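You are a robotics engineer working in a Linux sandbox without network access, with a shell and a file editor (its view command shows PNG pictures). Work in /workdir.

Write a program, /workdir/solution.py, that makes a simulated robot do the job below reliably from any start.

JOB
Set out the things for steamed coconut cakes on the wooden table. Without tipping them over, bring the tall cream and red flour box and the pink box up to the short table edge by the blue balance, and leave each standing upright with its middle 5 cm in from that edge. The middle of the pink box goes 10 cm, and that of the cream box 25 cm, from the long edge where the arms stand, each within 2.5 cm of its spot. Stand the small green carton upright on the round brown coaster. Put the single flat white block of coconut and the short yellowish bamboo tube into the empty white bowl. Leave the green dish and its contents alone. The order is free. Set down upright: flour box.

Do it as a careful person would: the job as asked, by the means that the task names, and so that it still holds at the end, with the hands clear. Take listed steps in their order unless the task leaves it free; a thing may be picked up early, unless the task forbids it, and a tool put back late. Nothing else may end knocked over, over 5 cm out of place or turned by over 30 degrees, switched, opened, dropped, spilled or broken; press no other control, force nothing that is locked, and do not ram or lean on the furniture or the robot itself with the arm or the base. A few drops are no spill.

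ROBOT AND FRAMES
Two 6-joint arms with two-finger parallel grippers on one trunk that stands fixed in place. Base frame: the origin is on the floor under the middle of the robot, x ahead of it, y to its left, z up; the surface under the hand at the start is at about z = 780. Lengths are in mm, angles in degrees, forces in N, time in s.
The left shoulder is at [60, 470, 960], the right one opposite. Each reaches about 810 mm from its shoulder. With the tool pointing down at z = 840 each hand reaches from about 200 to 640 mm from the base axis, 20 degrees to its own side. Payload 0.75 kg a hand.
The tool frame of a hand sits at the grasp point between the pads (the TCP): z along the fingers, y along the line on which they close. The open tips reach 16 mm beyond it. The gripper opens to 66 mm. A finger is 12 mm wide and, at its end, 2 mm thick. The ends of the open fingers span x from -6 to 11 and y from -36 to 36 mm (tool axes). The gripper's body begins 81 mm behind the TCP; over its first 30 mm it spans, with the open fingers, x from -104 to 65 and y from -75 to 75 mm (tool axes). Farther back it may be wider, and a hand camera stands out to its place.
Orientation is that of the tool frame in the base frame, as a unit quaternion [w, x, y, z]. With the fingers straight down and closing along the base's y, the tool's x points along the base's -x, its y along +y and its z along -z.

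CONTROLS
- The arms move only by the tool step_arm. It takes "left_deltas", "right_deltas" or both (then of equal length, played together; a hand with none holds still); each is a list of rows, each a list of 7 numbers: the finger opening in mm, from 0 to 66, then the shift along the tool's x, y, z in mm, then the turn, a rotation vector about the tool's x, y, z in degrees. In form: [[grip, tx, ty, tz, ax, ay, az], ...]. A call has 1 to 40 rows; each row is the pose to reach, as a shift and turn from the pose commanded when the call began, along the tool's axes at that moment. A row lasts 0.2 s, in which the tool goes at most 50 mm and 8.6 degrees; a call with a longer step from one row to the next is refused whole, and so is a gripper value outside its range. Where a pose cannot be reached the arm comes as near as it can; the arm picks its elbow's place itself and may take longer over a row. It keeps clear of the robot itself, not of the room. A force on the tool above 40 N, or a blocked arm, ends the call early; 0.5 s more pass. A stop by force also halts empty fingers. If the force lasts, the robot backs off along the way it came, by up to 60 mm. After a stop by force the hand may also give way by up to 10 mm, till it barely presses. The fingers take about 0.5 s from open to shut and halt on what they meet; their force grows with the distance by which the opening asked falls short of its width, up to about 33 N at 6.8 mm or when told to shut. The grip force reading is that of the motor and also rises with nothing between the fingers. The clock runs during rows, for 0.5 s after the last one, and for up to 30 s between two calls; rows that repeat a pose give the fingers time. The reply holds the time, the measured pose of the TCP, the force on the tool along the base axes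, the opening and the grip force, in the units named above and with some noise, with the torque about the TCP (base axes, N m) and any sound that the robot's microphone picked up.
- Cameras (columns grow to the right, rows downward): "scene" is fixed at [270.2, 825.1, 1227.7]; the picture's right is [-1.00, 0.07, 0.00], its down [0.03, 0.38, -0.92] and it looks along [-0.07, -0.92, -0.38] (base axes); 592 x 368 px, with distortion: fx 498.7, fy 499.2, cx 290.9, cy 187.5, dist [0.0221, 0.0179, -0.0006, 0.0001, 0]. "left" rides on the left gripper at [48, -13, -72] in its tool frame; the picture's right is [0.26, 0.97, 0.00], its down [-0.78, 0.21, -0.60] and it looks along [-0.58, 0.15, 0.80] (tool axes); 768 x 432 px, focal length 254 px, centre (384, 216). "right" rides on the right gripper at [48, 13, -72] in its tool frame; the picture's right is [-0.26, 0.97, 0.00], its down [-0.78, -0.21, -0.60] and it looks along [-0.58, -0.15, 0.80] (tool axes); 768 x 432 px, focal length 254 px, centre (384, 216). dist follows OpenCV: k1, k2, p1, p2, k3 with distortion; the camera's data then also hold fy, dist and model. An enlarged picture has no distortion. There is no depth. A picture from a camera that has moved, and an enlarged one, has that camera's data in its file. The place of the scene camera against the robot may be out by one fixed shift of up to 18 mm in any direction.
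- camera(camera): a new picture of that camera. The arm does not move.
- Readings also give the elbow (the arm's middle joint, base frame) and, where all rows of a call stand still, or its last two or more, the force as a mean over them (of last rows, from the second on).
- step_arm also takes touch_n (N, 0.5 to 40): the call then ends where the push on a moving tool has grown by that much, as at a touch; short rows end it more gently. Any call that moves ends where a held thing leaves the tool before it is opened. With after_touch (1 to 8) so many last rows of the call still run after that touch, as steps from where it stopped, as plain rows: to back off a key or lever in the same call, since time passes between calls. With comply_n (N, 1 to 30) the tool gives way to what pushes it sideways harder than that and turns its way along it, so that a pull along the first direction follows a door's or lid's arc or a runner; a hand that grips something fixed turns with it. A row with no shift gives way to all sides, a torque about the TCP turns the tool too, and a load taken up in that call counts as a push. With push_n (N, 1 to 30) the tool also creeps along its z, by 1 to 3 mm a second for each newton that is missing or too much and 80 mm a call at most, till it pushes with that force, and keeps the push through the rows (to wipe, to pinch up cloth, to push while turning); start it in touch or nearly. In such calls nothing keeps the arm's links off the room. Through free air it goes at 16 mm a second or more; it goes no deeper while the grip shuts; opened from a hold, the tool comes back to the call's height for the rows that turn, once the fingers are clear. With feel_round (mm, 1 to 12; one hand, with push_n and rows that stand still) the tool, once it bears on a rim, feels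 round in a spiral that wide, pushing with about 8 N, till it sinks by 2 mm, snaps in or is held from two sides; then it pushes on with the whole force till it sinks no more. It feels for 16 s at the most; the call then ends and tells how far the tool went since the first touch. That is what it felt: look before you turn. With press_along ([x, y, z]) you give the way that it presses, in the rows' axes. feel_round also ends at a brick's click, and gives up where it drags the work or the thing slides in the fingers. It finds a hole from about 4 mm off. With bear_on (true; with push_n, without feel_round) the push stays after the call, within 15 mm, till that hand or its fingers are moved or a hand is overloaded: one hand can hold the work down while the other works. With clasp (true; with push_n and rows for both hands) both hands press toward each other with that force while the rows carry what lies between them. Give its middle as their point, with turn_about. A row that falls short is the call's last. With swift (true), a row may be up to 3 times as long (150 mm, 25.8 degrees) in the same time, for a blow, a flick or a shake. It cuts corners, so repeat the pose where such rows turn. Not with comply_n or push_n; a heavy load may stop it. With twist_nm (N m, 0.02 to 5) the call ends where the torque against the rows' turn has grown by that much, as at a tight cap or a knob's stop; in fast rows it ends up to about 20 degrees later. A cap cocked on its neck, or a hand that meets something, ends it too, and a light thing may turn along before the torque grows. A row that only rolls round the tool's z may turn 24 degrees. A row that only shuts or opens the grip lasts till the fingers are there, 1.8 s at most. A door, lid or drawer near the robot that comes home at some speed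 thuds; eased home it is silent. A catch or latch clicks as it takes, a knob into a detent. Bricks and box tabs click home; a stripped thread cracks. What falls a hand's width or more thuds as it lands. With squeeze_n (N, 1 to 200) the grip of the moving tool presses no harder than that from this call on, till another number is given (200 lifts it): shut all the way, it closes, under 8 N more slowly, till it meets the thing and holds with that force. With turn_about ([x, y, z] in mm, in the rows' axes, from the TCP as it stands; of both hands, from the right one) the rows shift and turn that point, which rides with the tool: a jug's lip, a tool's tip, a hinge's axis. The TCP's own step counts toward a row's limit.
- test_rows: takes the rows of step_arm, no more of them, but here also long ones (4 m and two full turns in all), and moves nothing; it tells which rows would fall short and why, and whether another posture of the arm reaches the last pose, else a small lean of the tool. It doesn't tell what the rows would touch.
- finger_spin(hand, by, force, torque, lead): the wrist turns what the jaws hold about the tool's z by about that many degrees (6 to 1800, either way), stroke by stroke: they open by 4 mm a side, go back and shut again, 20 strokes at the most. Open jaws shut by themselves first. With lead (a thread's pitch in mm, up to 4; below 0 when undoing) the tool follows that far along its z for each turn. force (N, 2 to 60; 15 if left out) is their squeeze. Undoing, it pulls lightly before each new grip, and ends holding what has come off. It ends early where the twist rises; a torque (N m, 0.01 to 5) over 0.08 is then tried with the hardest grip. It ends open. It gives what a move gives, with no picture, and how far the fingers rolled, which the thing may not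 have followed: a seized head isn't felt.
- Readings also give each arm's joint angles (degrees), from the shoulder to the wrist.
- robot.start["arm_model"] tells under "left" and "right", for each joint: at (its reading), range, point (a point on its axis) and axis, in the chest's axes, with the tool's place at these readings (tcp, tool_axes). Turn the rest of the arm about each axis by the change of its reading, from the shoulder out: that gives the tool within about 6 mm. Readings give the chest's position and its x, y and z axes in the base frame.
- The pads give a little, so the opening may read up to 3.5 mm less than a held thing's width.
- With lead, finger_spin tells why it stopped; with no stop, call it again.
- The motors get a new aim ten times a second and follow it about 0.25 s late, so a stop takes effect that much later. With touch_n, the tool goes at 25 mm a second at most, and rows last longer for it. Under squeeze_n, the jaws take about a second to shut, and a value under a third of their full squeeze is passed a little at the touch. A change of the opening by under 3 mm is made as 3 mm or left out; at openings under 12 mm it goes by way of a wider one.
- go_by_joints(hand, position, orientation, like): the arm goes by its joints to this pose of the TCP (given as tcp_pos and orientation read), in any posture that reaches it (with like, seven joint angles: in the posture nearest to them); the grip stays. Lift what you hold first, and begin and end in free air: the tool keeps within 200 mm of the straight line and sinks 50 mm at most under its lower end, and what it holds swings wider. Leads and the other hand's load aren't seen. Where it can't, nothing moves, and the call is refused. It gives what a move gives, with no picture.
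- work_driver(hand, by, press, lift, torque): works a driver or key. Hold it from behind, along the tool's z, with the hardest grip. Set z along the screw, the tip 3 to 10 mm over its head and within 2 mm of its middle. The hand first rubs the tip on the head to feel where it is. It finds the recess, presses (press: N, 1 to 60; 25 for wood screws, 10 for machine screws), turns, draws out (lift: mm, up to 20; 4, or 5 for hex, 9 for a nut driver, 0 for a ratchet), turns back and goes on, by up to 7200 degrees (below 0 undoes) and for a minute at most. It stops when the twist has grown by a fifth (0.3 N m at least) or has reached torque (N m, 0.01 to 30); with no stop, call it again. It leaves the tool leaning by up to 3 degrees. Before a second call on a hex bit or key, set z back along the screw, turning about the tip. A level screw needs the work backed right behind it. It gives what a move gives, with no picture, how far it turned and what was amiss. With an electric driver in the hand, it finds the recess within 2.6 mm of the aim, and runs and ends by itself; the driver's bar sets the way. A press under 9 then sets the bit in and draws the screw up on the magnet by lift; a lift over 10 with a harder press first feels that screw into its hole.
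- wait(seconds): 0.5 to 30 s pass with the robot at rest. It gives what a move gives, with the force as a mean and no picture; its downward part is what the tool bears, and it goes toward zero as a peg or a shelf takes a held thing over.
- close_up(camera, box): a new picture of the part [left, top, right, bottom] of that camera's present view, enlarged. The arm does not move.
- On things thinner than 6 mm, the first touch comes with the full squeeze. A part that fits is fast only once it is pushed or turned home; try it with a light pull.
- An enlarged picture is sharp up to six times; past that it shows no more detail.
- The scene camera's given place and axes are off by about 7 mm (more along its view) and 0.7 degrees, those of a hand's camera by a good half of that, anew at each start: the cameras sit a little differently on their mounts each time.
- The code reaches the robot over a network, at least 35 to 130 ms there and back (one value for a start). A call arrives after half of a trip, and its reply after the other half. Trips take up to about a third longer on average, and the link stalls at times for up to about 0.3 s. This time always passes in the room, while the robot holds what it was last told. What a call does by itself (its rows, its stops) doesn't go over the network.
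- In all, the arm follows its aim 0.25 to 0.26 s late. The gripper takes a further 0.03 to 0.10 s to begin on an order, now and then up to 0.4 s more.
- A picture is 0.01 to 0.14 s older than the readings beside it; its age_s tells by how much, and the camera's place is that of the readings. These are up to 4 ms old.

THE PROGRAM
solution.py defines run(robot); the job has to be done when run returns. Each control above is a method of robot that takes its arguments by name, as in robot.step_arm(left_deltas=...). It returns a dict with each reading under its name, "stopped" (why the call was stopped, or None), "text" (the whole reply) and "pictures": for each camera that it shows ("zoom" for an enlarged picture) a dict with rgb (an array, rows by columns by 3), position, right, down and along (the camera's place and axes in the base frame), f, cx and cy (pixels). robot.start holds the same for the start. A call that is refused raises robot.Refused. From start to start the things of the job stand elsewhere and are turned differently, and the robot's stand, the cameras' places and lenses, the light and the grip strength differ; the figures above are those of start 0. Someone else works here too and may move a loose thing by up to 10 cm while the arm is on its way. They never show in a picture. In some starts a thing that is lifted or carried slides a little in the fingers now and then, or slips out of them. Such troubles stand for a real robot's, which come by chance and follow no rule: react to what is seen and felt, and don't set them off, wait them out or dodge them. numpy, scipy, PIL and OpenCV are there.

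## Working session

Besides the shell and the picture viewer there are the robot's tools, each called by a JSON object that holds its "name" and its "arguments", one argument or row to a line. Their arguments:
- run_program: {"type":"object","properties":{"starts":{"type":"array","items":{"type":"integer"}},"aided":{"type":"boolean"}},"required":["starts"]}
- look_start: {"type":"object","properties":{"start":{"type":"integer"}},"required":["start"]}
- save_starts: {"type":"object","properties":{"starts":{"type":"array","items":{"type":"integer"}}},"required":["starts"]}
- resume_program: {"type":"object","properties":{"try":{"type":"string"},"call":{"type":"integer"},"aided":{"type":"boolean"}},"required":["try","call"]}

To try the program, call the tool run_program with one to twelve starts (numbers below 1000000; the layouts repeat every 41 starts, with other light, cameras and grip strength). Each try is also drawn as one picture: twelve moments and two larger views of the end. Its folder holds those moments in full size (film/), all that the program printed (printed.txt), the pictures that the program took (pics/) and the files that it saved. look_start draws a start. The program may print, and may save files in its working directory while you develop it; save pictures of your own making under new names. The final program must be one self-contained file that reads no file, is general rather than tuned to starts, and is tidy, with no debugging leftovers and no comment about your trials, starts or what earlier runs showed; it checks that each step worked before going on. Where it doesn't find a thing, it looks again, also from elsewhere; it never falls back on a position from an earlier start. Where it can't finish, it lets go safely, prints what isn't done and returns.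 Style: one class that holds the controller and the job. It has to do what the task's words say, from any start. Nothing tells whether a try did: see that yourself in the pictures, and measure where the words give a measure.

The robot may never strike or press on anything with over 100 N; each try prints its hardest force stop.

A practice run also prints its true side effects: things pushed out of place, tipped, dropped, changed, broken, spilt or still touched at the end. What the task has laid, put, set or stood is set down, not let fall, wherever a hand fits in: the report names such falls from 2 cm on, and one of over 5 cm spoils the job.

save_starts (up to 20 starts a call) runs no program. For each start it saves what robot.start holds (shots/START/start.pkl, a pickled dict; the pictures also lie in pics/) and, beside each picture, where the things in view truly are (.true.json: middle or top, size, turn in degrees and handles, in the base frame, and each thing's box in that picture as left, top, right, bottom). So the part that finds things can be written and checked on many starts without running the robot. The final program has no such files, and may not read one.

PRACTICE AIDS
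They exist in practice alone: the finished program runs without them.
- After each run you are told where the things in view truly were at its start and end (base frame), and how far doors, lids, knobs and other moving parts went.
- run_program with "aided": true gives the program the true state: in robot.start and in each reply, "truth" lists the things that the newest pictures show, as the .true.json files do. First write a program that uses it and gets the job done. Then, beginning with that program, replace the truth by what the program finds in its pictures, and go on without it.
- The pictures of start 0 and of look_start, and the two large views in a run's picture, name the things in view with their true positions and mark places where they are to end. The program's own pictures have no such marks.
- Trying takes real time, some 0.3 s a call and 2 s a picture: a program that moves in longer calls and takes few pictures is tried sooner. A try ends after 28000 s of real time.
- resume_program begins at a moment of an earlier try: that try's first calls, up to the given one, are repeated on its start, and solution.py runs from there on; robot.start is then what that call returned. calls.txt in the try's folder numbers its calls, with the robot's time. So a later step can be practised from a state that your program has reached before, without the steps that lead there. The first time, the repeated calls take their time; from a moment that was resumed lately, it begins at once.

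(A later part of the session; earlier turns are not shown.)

```bash
cd /workdir && cat src/d_plan.py
```

```text
    # ------------------------------------------------------------ planning

    def clearance(self, points, skip=()):
        """Distance from points to the robot's base and to all things but the table's top."""
        points = points.astype(np.float32)
        low, high = points.reshape(-1, 3).min(0) - 60, points.reshape(-1, 3).max(0) + 60
        distance = box_distance(points, *ROBOT_ROOM)
        for name in self.things.keys() - set(skip):
            place, axes = self.where(name)
            sunk = name == 'coconut' and self.things[name].in_bowl
            if name in FIXED or not sunk and norm(place - place.clip(low, high)) < norm(KINDS[name].size) / 2:
                local = ((points - place) @ axes).astype(np.float32)
                parts = [box_distance(local, *part) for part in KINDS[name].room if name != 'bowl']
                distance = np.min([distance] + (parts or [bowl_distance(local)]), 0)
        return distance

    def strain(self, arm, poses, opening, skip=(), held=None):
        """For each pose: a cost for coming near things and joint limits, and the least margin to either."""
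        joints, elbow, wrist = self.joints_for(arm, poses)
        _, lean, bend, roll, pitch, twist = joints.T
        reach = norm(wrist - arm.shoulder)
        limit = np.min([(600 - reach) / 2, (reach - 190) / 2, 79 - lean, 160 - bend, 130 - abs(roll), 125 - pitch,
                        pitch - 9, 168 - abs(twist), (poses[:, 1] * np.sign(arm.shoulder[1]) + 240) / 2], 0)
        fingers = [(FINGER_BALLS + [0, opening / 2, 0, 0]) * [1, side, 1, 1] for side in (-1, 1)]
        balls = np.vstack(fingers + [HAND_BALLS])
        place, axes = frames(poses)
        forearm = wrist[:, None] + (elbow - wrist)[:, None] * [[0.25], [0.5], [0.75]]
        points = np.concatenate([place[:, None] + balls[:, :3] @ axes.transpose(0, 2, 1), forearm], 1)
        above = points[..., 2] - TABLE_Z + 25 * (np.arange(points.shape[1]) < 2 * len(FINGER_BALLS))
        gap = (np.minimum(self.clearance(points, skip), above) - np.r_[balls[:, 3], 40, 40, 40]).min(1)
        if held:
            points = place[:, None] + held.points @ axes.transpose(0, 2, 1)
            inward = (points.mean(1) - self.where('table')[0])[:, :2].min(1)
            gap = np.min([gap, self.clearance(points, skip).min(1), 4 * (points[..., 2].min(1) - TABLE_Z + 4),
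                          2 * inward - 15], 0)
        margin = np.minimum(gap, limit)
        cost = (np.maximum(0, 28 - gap) / 9) ** 2 + (np.maximum(0, 16 - limit) / 7) ** 2
        return cost + 4 * np.maximum(0, 5 - margin), margin

    def route(self, arm, start, goal, held=None):
        """The cost and the corners of a clear way, found by evolution. A held thing stays as low as it can."""
        skip, opening = ((held.name,), held.width) if held else ((), OPEN)
        lowest = min(start[2], goal[2])

        def along(paths, count):
            share = ((np.arange(count) + 0.5) / count)[:, None]
            return paths[:, :-1, None] + np.diff(paths, axis=1)[:, :, None] * share

        def costs(paths, count):
            poses = along(paths, count)
            strain = self.strain(arm, poses.reshape(-1, 5), opening, skip, held)
            cost, margin = np.reshape(strain, (2, *poses.shape[:-1]))
            cost = 1 + cost + (np.minimum(poses[..., 2] - lowest, 50) / 20 if held else 0)
            lengths = norm(np.diff(paths, axis=1) * [1, 1, 1, 1.5, 2]) + 5
            return (cost.mean(2) * lengths).sum(1) + 60 * np.maximum(0, needed - margin.min((1, 2))), margin.min((1, 2))

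        needed = min(6, self.strain(arm, np.array([start, goal]), opening, skip, held)[1].min() - 1.5)
        straight = np.array([[start, goal]])
        cost, margin = costs(straight, 30)
        if cost[0] < 1.25 * (norm((goal - start) * [1, 1, 1, 1.5, 2]) + 5):
            return cost[0], straight[0]
        shares = np.c_[np.zeros(300), np.sort(self.random.beta(0.6, 0.6, (300, 3))), np.ones(300)]
        paths = start + shares[..., None] * (goal - start)
        paths[:100, 1:4, 2] = self.random.uniform(lowest, max(start[2], goal[2], 1000) + 130, (100, 1))
        paths[100:200, 1:4, 2] = lowest
        kept, kept_cost = paths[:0], np.zeros(0)
        for size in 110 * 0.82 ** np.arange(14):
            noise = self.random.normal(size=(len(paths), 4, 5)) * [1, 1, 0.3, 0.25, 0.1 * (not held)]
            noise *= size * self.random.random((len(paths), 4, 1)) ** 2
            paths[:, 1:4] += noise[:, :3] + noise[:, 3:]
            paths[:, 1:4, 2] = np.maximum(paths[:, 1:4, 2], lowest)
            kept, kept_cost = np.r_[kept, paths], np.r_[kept_cost, costs(paths, 8)[0]]
            best = np.argsort(kept_cost)[:10]
            kept, kept_cost = kept[best], kept_cost[best]
            paths = np.repeat(kept, 7, 0)
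        kept = np.r_[kept, [np.linspace(start, goal, 5)]]
        cost, margin = costs(kept, 30)
        best = np.argmin(cost + 1e5 * (margin < needed))
        return (cost[best] if margin[best] >= needed else np.inf), kept[best]

    @staticmethod
    def backed(poses, distance):
        """These poses, drawn back along the fingers."""
        place, axes = frames(poses)
        return np.concatenate([place - axes[..., 2] * np.asarray(distance)[..., None], poses[..., 3:]], -1)

    @staticmethod
    def grasps(name, place, axes):
        """Poses that pinch a thing above its middle, with its width, the way in from its top, and a cost."""
        size, half = KINDS[name].size, half_height(name, axes)
        if looks_round(name, axes):
            sides = [(heading, size[0]) for heading in range(0, 360, 15)]
        else:
            sides = [(np.degrees(np.arctan2(axes[1, k], axes[0, k])) + way, size[k])
                     for k in range(3) for way in (-90, 90) if abs(axes[2, k]) < 0.3 and size[k] < 61]
        rows = []
        for (heading, width), tilt, (depth, short) in itertools.product(sides, range(-40, 56, 5), PINCHES):
            depth = min(depth, 0.6 * half) if half > 25 else 2 * half - 12.5
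            point = place + turned(UP * heading) @ (-short * np.sign(tilt), 0, half - depth)
            rows.append((*point, heading, tilt, width, (depth + 17) / np.cos(np.radians(tilt)),
                         (tilt / 25) ** 2 + (max(0, width - 45) / 5) ** 2 + (36 - depth) / 10 + 0.7 * short))
        rows = np.array(rows).reshape(-1, 8)
        rows[:, :5] = CakeTable.backed(rows[:, :5], 8)
        tool, tool_axes = frames(rows[:, :5])
        balls = (tool[:, None] + HAND_BALLS[:, :3] @ tool_axes.transpose(0, 2, 1) - place) @ axes
        rows = rows[(box_distance(balls, (0, 0, 0), size) - HAND_BALLS[:, 3]).min(1) > 6]
        return rows[:, :5], rows[:, 5], rows[:, 6], rows[:, 7]

    def pose_costs(self, arm, poses, ways_in, opening, skip, leeway=0):
        """Costs of coming in to these poses and lifting there. Unwinds their headings to suit the arm."""
        radial = np.degrees(np.arctan2(*(poses[:, 1::-1] - arm.shoulder[1::-1]).T))
        poses[:, 3] = radial + wrapped(poses[:, 3] - radial)
        stages = [poses, poses + [0, 0, CARRY, 0, 0], self.backed(poses, ways_in), self.backed(poses, ways_in + 40)]
        cost, margin = np.reshape(self.strain(arm, np.vstack(stages), opening, skip), (2, len(stages), -1))
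        cost = cost.max(0) + ((poses[:, 3] - radial) / 80) ** 2
        return np.where(margin.min(0) > self.least_margin - leeway, cost, np.inf)

    def ways(self, name, start, spot, turns, skip=()):
        """For each arm the cheapest grasps of a thing that also let it be set down at the spot, turned as allowed."""
        (place, axes), found, skip = start, [], (name, *skip)
        grasps, widths, ways_in, liking = self.grasps(name, place, axes)
        stood = righting(name, axes)
        points = skin(KINDS[name].size) @ (stood @ axes).T
        spot = np.r_[spot[:2], self.support(name, spot) + half_height(name, stood @ axes)]
        below = [base for base in ('coaster', 'bowl') if self.over_base(name, spot, base, 20)]
        room = np.array([self.clearance(spot + points @ turned(UP * turn).T, (*skip, *below)).min() for turn in turns])
        turns, room = np.array(turns)[room > 5], room[room > 5]
        if not len(grasps) or not len(turns):
            return []
        for arm in self.arms:
            poses = grasps.copy()
            cost = liking + self.pose_costs(arm, poses, ways_in, OPEN, skip)
            for tilt in np.unique(poses[:, 4]):
                cost[np.argsort(np.where(poses[:, 4] == tilt, cost, -1))[(poses[:, 4] != tilt).sum() + 3:]] = np.inf
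            grasp, turn = grid(np.flatnonzero(np.isfinite(cost)), np.arange(len(turns))).T
            if len(grasp):
                shifts = (turned(UP * turns[turn, None]) @ stood @ (poses[grasp, :3] - place)[..., None])[..., 0]
                tilts = poses[grasp, 4] - frames(poses[grasp])[1][..., 1] @ turn_of(stood)
                puts = np.c_[spot + shifts, poses[grasp, 3] + turns[turn], tilts]
                total = cost[grasp] + self.pose_costs(arm, puts, ways_in[grasp], widths.min() + 14, skip)
                total += (np.maximum(0, 25 - room[turn]) / 9) ** 2 + abs(puts[:, 3] - poses[grasp, 3]) / 100
                found += [Record(name=name, arm=arm, cost=total[i], grasp=poses[grasp[i]], put=puts[i], start=start,
                                 width=widths[grasp[i]], way_in=ways_in[grasp[i]], spot=spot)
                          for i in np.argsort(total)[:3] if np.isfinite(total[i])]
        return sorted(found, key=lambda way: way.cost)

    @staticmethod
    def hold(grip, place, axes):
        """A held thing in tool axes. The points on it reach lower for the tube, which passes over the bowl's rim."""
        points = skin(KINDS[grip.name].size) @ axes.T
        if grip.name == 'tube':
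            points = np.r_[points, points + 8 * UP]
        return Record(name=grip.name, width=grip.width, place=place, axes=axes, points=place + points)

    @staticmethod
    def in_hand(pose, place, axes):
        tool, tool_axes = frames(pose)
        return (place - tool) @ tool_axes, tool_axes.T @ axes

    @staticmethod
    def above(way, put):
        """Where the carry ends and the setting down begins."""
        return put + [0, 0, {'bowl': 76, 'coaster': CARRY + 6}.get(way.base, CARRY), 0, 0]

    def plan(self, name, spot, turns, base=None):
        """The best way to bring a thing to a spot, with a clear route, or None."""
        best = None
        for way in self.ways(name, self.where(name), spot, turns):
            if best and way.cost > best.cost - 3:
                break
            way.base = base
            way.cost += self.route(way.arm, way.grasp + [0, 0, CARRY, 0, 0], self.above(way, way.put),
                                   self.hold(way, *self.in_hand(way.grasp, *way.start)))[0] / 200
            if way.cost < (best.cost if best else np.inf):
                best = way
        return best

    def goal(self, name, axes):
        """Where the middle of a thing belongs, by which turns it may get there, and what it is put on or into."""
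        spot, turns, axes = self.where(BASES[name])[0], np.arange(-180, 180, 15), righting(name, axes) @ axes
        if name in BOX_SPOTS:
            spot[:2] += BOX_SPOTS[name]
            turns = np.array([0, 180]) - np.degrees(np.arctan2(axes[1, 0], axes[0, 0]))
        spot[2] = self.support(name, spot) + half_height(name, axes)
        return spot, turns, BASES[name]

    def free_spots(self, name, count):
        """Random spots on the table, nearest first, where a thing is out of the way of all others and of the goals."""
        place, axes = self.where(name)
        radius = norm((abs(axes) @ KINDS[name].size)[:2]) / 2
        spots = self.where('table')[0] + self.random.uniform((radius, radius, 0), (400, 750, 0), (1500, 3))
        free = self.clearance(spots[:, None] + np.outer((3, 30, 60), UP), (name,)).min(1) > radius + 20
        if 'bowl' in self.things:
            free &= norm((spots - self.where('bowl')[0])[:, :2]) > radius + 100
        for box in BOX_SPOTS:
            free &= box_distance(spots, self.where('table')[0] + [*BOX_SPOTS[box], 0], KINDS[box].size) > radius + 20
        spots = spots[free][:count]
        spots[:, 2] = TABLE_Z + half_height(name, axes)
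        return spots[np.argsort(norm(spots - place))]

    def plan_detour(self, name, pending, blocked):
        """A way to set a thing down elsewhere first: clear of those that it blocks, and where it can be taken anew."""
        start, options = self.where(name), []
        spots = [spot for spot in self.free_spots(name, 150)
                 if all(norm((spot - self.where(other)[0])[:2]) > 200 for other in blocked)]
        for spot in spots[:60:2]:
            turn = 0 if name in BOX_SPOTS else self.random.uniform(-90, 90)
            axes = turned(UP * turn) @ righting(name, start[1]) @ start[1]
            first = self.ways(name, start, spot, [turn, turn + 180])
            second = first and self.ways(name, (spot, axes), *self.goal(name, axes)[:2], skip=pending)
            if second:
                options.append((first[0].cost + second[0].cost + norm(spot - start[0]) / 100, spot, turn))
        for _, spot, turn in sorted(options, key=lambda option: option[0])[:4]:
            way = self.plan(name, spot, [turn, turn + 180])
            if way:
                self.detours[name] += 1
                return way
        return None

    def direct_move(self, pending):
        """The first easy move to a goal, or the cheapest one. What has been set aside waits for the rest."""
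        best = None
        for name in sorted(pending, key=self.detours.get):
            if best and (best.cost < 22 or self.detours[name] > self.detours[best.name]):
                break
            if name != 'tube' or 'coconut' not in pending:
                way = self.plan(name, *self.goal(name, self.where(name)[1]))
                if way and (not best or way.cost < best.cost):
                    best = way
        return best

    def roundabout_move(self, pending):
        """A detour for a thing that cannot go straight to its goal or that keeps another from it."""
        def possible(name, skip):
            start = self.where(name)
            return self.ways(name, start, *self.goal(name, start[1])[:2], skip=skip)

        stuck = [name for name in pending if not possible(name, ())]
        for name in BASES:
            if name in self.settled() and self.known(BASES[name]) and self.detours[name] < 3:
                blocked = [other for other in stuck if other != name and possible(other, (name,))]
                if blocked or name in stuck and not possible(name, pending):
                    way = self.plan_detour(name, pending, blocked)
                    if way:
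                        return way
        return None

    def choose(self, pending):
        """The next move: straight to a goal where that can be, else by way of a free spot."""
        for self.least_margin in MARGINS:
            way = self.direct_move(pending) or self.roundabout_move(pending)
            if way:
                return way
        return None
```

```bash
cd /workdir && cat src/e_act.py
```

```text
    # ------------------------------------------------------------ moving

    @staticmethod
    def lag(arm, joints):
        """How far the command has to lead each joint, going by the way in which that has last moved."""
        place, axes = forward(arm, joints)
        reach = norm((place - axes[:, 2] * arm.links[2] / 2 - arm.shoulder)[:2])
        return FRICTION * arm.drift + np.eye(6)[1] * reach * (SHOULDER_FRICTION * arm.drift[1] - SHOULDER_SAG)

    def drive(self, arm, poses):
        """A row for each pose. What the lag of the joints leaves unexplained is taken out in the next call."""
        last, commands = arm.joints, []
        for joints in self.joints_for(arm, np.atleast_2d(poses))[0]:
            arm.drift, last = np.clip(arm.drift + (joints - last) / 0.15, -1, 1), joints
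            commands.append(joints + self.lag(arm, joints) + arm.bias)
        self.send(arm, commands)
        arm.bias += 0.8 * (last - arm.joints)

    def send(self, arm, commands, **options):
        """Move through these commands to the joints, with more rows where a step would be too long."""
        commands = np.array([arm.command, *commands])
        places, axes = forward(arm, commands)
        turns = turn_of(axes[1:] @ axes[:-1].transpose(0, 2, 1))
        counts = np.maximum(norm(np.diff(places, axis=0)) / 46, norm(turns) / 8).astype(int) + 1
        steps = [np.linspace(one, two, count + 1)[1:] for one, two, count in zip(commands, commands[1:], counts)]
        places, axes = forward(arm, np.vstack([commands[:1], *steps]))
        rows = np.c_[np.full(len(places), arm.grip), (places - places[0]) @ axes[0], turn_of(axes[0].T @ axes)][1:]
        reply = self.robot.step_arm(**{arm.name + '_deltas': rows.tolist()}, **options)
        self.read(arm, reply)
        cut_short = reply['stopped'] or 'out of reach' in reply['text']
        arm.command = arm.joints if cut_short else commands[-1]
        if arm.held and not self.grips(arm, arm.held):
            raise RuntimeError(f'the {arm.held.name} has slipped out')
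        if cut_short:
            raise RuntimeError(f'the {arm.name} arm has stopped: {reply["stopped"] or "out of reach"}')

    @staticmethod
    def grips(arm, held):
        return bool(held) and arm.opening > held.width - 12

    @staticmethod
    def spaced(corners, step):
        """Poses along a path, at most a step in mm or a fifth of it in degrees apart."""
        moves = np.diff(corners, axis=0)
        marks = np.r_[0, np.cumsum(np.maximum(norm(moves[:, :3]), 5 * norm(moves[:, 3:])) + 1e-6)]
        stops = np.linspace(0, marks[-1], int(np.ceil(marks[-1] / step)) + 1)[1:]
        return np.array([np.interp(stops, marks, column) for column in np.transpose(corners)]).T

    def follow(self, arm, corners, step=30):
        poses = self.spaced([self.pose(arm), *corners], step)
        for part in np.array_split(poses, len(poses) // 25 + 1):
            self.drive(arm, part)

    def reach(self, arm, pose, step=15, tolerance=2.5):
        """Go straight to a pose and take out what is left of the lag."""
        for _ in range(3):
            self.follow(arm, [pose], step)
            miss = norm(self.pose(arm)[:3] - pose[:3])
            if miss < tolerance or miss > 22:
                break
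        if miss > 10:
            raise RuntimeError(f'the {arm.name} hand is held up')

    def set_grip(self, arm, opening, **options):
        arm.grip = opening
        self.send(arm, [arm.command] * 2, **options)

    def clear_route(self, arm, goal):
        for _ in range(3):
            cost, corners = self.route(arm, self.pose(arm), goal, arm.held)
            if np.isfinite(cost):
                return corners
        raise RuntimeError(f'there is no clear way for the {arm.name} hand')

    def move(self, arm, goal):
        self.follow(arm, self.clear_route(arm, goal))

    def travel(self, arm, goal, watch):
        """Go by a clear route, with a look now and then. Tells whether all things stayed where they were."""
        step, count = (16, 5) if arm.held else (30, 6)
        poses = self.spaced(self.clear_route(arm, goal), step)
        for part in np.array_split(poses, int(np.ceil(len(poses) / count))):
            self.follow(arm, part, step + 2)
            if self.look(arm, watch):
                return False
        return True

    def make_way(self, working=None):
        """Send the hands that are not needed home."""
        for arm in self.arms:
            if arm is not working and norm(self.pose(arm) - arm.home) > 30:
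                self.move(arm, arm.home)

    # ------------------------------------------------------------ handling

    def grasp_now(self, way):
        """The planned grasp on the thing as it is estimated now."""
        (place, axes), (former, former_axes) = self.where(way.name), way.start
        turn = 0 if looks_round(way.name, axes) else wrapped(turn_of(axes @ former_axes.T)[2], 180)
        return np.r_[place + turned(UP * turn) @ (way.grasp[:3] - former), way.grasp[3] + turn, way.grasp[4]]

    def pick(self, way):
        arm, name = way.arm, way.name
        self.make_way(arm)
        steady = self.travel(arm, self.backed(way.grasp, way.way_in + 40), name)
        if steady:
            self.reach(arm, self.backed(self.grasp_now(way), way.way_in + 4), tolerance=5)
        if not steady or self.look(arm, name):
            raise RuntimeError('something has been moved')
        grasp = self.grasp_now(way)
        _, across, along = frames(grasp)[1].T
        for remaining in np.linspace(4, -2, 4) + way.way_in:
            miss = self.pose(arm) - grasp
            if abs(miss[:3] @ across) + abs(miss[3]) / 3 < min(2.5, (OPEN - way.width) / 5 + 0.5):
                break
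            self.drive(arm, self.backed(grasp, remaining))
        arm.way_out = way.way_in + 40
        for remaining in (way.way_in - 18, 0):
            self.follow(arm, [self.backed(grasp, remaining)], 8)
            if (grasp - self.pose(arm))[:3] @ along > remaining + 7:
                raise RuntimeError(f'a finger has landed on the {name}')
        if self.pose(arm)[2] > grasp[2] + 2:
            self.drive(arm, grasp)
        self.set_grip(arm, 0, squeeze_n=SQUEEZE[name])
        if arm.opening > way.width + 4:     # the tips may be dragging on the table
            self.drive(arm, grasp + [0, 0, 3, 0, 0])
            self.set_grip(arm, 0)
        if not -9 < arm.opening - way.width < 4:
            self.set_grip(arm, OPEN)
            raise RuntimeError(f'the fingers have missed the {name}')
        pose, (place, axes) = self.pose(arm), self.where(name)
        arm.held = self.hold(way, *self.in_hand(pose, place + across * ((pose[:3] - place) @ across),
                                                turned(UP * (pose[3] - grasp[3])) @ axes))

    def lift(self, arm):
        """Raise the held thing to its travelling height, if it hangs lower."""
        place, axes = self.where(arm.held.name)
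        missing = TABLE_Z + CARRY + half_height(arm.held.name, axes) - place[2]
        if missing > 6:
            self.reach(arm, self.pose(arm) + [0, 0, missing, 0, 0], 8, tolerance=6)

    def put_now(self, way):
        """The pose that sets the held thing level on its spot, as both are estimated now."""
        arm, held = way.arm, way.arm.held
        if way.base and not self.known(way.base):
            raise RuntimeError(f'the {way.base} is no longer at its place')
        tool_axes = frames(way.put)[1]
        swing = levelling(tool_axes @ held.axes) @ tool_axes[:, 1]
        changes = grid([0], [0], [0], [0] if way.base == 'table' else np.arange(-90, 91, 15), (-swing, -swing / 2, 0))
        puts = way.put + changes
        for put in puts:
            tool_axes = frames(put)[1]
            spot = self.goal(way.name, tool_axes @ held.axes)[0] if way.base else way.spot
            put[:3] = spot - tool_axes @ held.place
        costs = self.pose_costs(arm, puts, way.way_in, held.width + 14, (way.name,), leeway=6)
        costs += abs(changes[:, 3]) / 5 + abs(changes[:, 4] + swing)
        costs[self.strain(arm, puts, held.width, (way.name, way.base), held)[1] < -4] = np.inf
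        if not np.isfinite(costs.min()):
            raise RuntimeError(f'the {way.name} cannot be set down as planned')
        way.put = puts[costs.argmin()]
        return way.put

    def lower(self, arm, put):
        """Go down in small steps till the held thing bears on its support or slides up the pads, and ease off."""
        if self.pose(arm)[2] > put[2] + 30:
            self.follow(arm, [put + [0, 0, 24, 0, 0]], 12)
        stalls, unpressed = 0, (arm.command, arm.bias.copy())
        while stalls < 2 and self.pose(arm)[2] > put[2] - 10:
            height = self.pose(arm)[2]
            if not stalls:
                unpressed = arm.command, arm.bias.copy()
            self.drive(arm, np.r_[put[:2], height - 5, put[3:]])
            stalls = stalls + 1 + (height < put[2] + 3) if height - self.pose(arm)[2] < 2.4 else 0
        command, arm.bias = unpressed
        self.send(arm, [command])

    def let_go(self, arm):
        """Enter the held thing below the hand and open the fingers."""
        held, (place, axes) = arm.held, self.where(arm.held.name)
        axes = turned(levelling(axes)) @ axes
        arm.held = None
        self.enter(held.name, np.r_[place[:2], self.support(held.name, place) + half_height(held.name, axes)], axes)
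        arm.way_out += 35 * self.things[held.name].in_bowl
        if self.grips(arm, held):
            self.set_grip(arm, min(OPEN, held.width + 16))
        else:
            self.things[held.name].lost = True
            self.fallen.add(held.name)

    def draw_back(self, arm, name):
        """Leave a thing along the fingers, or straight up where that is much the freer way."""
        pose, distances = self.pose(arm), np.linspace(0, arm.way_out, 5)[1:]
        paths = np.array([self.backed(np.tile(pose, (4, 1)), distances), pose + np.outer(distances, [0, 0, 1, 0, 0])])
        costs = self.strain(arm, paths.reshape(-1, 5), arm.opening, (name,))[0].reshape(2, -1).max(1)
        arm.way_out = 0
        self.follow(arm, [paths[np.argmin(costs + [0, 5]), -1]], 12)
        self.set_grip(arm, OPEN)

    def place(self, way):
        arm, name, first = way.arm, way.name, way.arm.held
        for _ in range(10):
            if norm(arm.held.place - first.place) > 12 and self.regrips[name] < 3 and self.free_below(way):
                self.regrips[name] += 1
                raise RuntimeError(f'the {name} has slid in the fingers')
            self.lift(arm)
            if not self.look(arm) and self.travel(arm, self.above(way, self.put_now(way)), way.base):
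                break
        else:
            raise RuntimeError('things keep moving')
        put = self.put_now(way)
        self.reach(arm, self.above(way, put), tolerance=4)
        self.lower(arm, put)
        self.let_go(arm)
        self.placings[name] += bool(way.base)
        self.draw_back(arm, name)
        self.look(arm, name)
        if self.things[name].in_bowl:
            _, place, axes = self.search([arm.view], name, self.where(name)[1], nearby=True)
            self.things[name].lost = self.agreement([arm.view], name, place, axes, tinted=False)[1] < 0.45

    def put_aside(self, way):
        """Set the held thing down where it came from, or on a free spot close by."""
        arm, pose, place = way.arm, self.pose(way.arm), self.where(way.name)[0]
        spots = np.r_[[way.start[0]], self.free_spots(way.name, 80)]
        puts = pose + np.c_[spots - place, np.zeros((len(spots), 2))]
        best = np.argmin(self.strain(arm, puts, arm.held.width, (way.name,), arm.held)[0] + norm(spots - place) / 30)
        way.base, way.spot, way.put = None, spots[best], puts[best]
        self.place(way)

    def straight_down(self, arm):
        """The pose that sets the held thing on what is below it."""
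        place, axes = self.where(arm.held.name)
        drop = place[2] - half_height(arm.held.name, axes) - self.support(arm.held.name, place)
        return self.pose(arm) - [0, 0, drop, 0, 0]

    def free_below(self, way):
        """Whether the held thing can be set down, and taken again, where it hangs now."""
        arm, put, skip = way.arm, self.straight_down(way.arm)[None], (way.name,)
        return (self.strain(arm, put, way.width, skip, arm.held)[1][0] > 5
                and np.isfinite(self.pose_costs(arm, put, way.way_in, OPEN, skip)[0]))

    def attempt(self, step, *arguments):
        try:
            step(*arguments)
            return True
        except (RuntimeError, self.robot.Refused) as trouble:
            print(f'Trouble: {trouble}.')
            return False

    def bring(self, way):
        """Carry out one move. Whatever happens, it ends with the hand empty and drawn back."""
        arm = way.arm
        if self.attempt(self.pick, way) and self.attempt(self.place, way):
            return
        if self.grips(arm, arm.held) and not self.free_below(way):
            self.attempt(self.put_aside, way)
        if self.grips(arm, arm.held):
            self.attempt(self.lower, arm, self.straight_down(arm))
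        if arm.held:
            self.attempt(self.let_go, arm)
        if arm.way_out:
            self.attempt(self.draw_back, arm, way.name)
            self.look(arm, way.name)

    # ------------------------------------------------------------ the job

    def survey(self):
        views = []
        for arm in self.arms[::-1]:
            self.follow(arm, [arm.home])
        for arm in self.arms:
            for pose in SURVEY[arm.name]:
                self.follow(arm, [pose])
                views.append(self.snap(arm))
        self.map_table(views)
        for name in KINDS:
            if name not in self.things:
                self.attempt(self.look_for, name, views)

    def trace(self, name):
        """Seek a thing round its place, then all over the table. One let go over the bowl and not found is inside."""
        former = self.things.get(name)
        over_bowl = former and (former.in_bowl or self.over_base(name, self.where(name)[0], 'bowl', 80))
        if self.look_for(name) or not former:
            return
        if over_bowl:
            self.enter_in_bowl(name)
        else:
            del self.things[name]
            self.fallen |= {name} & POSTURES.keys()
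            self.look_for(name)

    def inspect(self):
        """Look at the things of the job once more, each from where it shows."""
        names, views = [name for name in ('pink box', 'flour box', 'carton', 'bowl') if self.known(name)], []
        for _ in range(3):
            places = np.array([self.where(name)[0] + UP * KINDS[name].size[2] / 2 for name in names])
            if names:
                view = self.look_at(places, np.ones(len(names)))
                names = [name for name in names
                         if self.known(name) and self.agreement([view], name, *self.where(name))[0] < 0.4]

    def is_done(self, name):
        if not (self.known(name) and self.known(BASES[name])):
            return False
        place, axes = self.where(name)
        if BASES[name] == 'bowl':
            return self.things[name].in_bowl
        allowed = min(10 + 4 * self.placings[name], 18) - 4 * (name == 'carton')
        return axes[2, 2] > 0.95 and norm((place - self.goal(name, axes)[0])[:2]) < allowed

    def undone(self):
        return [name for name in BASES if not self.is_done(name)]

    def set_out(self):
        """Move one thing after another, till a fresh look finds nothing left that can be done."""
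        idle = 0
        for _ in range(30):
            for name in [name for name, thing in self.things.items() if thing.lost]:
                self.attempt(self.trace, name)
            way = self.choose([name for name in self.undone() if self.known(name) and self.known(BASES[name])])
            if way:
                self.bring(way)
                idle = 0
            elif idle > bool(self.undone()):
                return
            else:
                idle += 1
                self.attempt(self.inspect)
                for name in ('bowl', 'coaster', *BASES):
                    if name not in self.things:
                        self.attempt(self.trace, name)

    def work(self):
        for _ in range(2):
            if self.attempt(self.survey) and self.known('table'):
                self.set_out()
                break
        self.attempt(self.make_way)
        print('Not in place: ' + ', '.join(self.undone()) + '.' if self.undone() else 'All is set out.')


def run(robot):
    CakeTable(robot).work()
```

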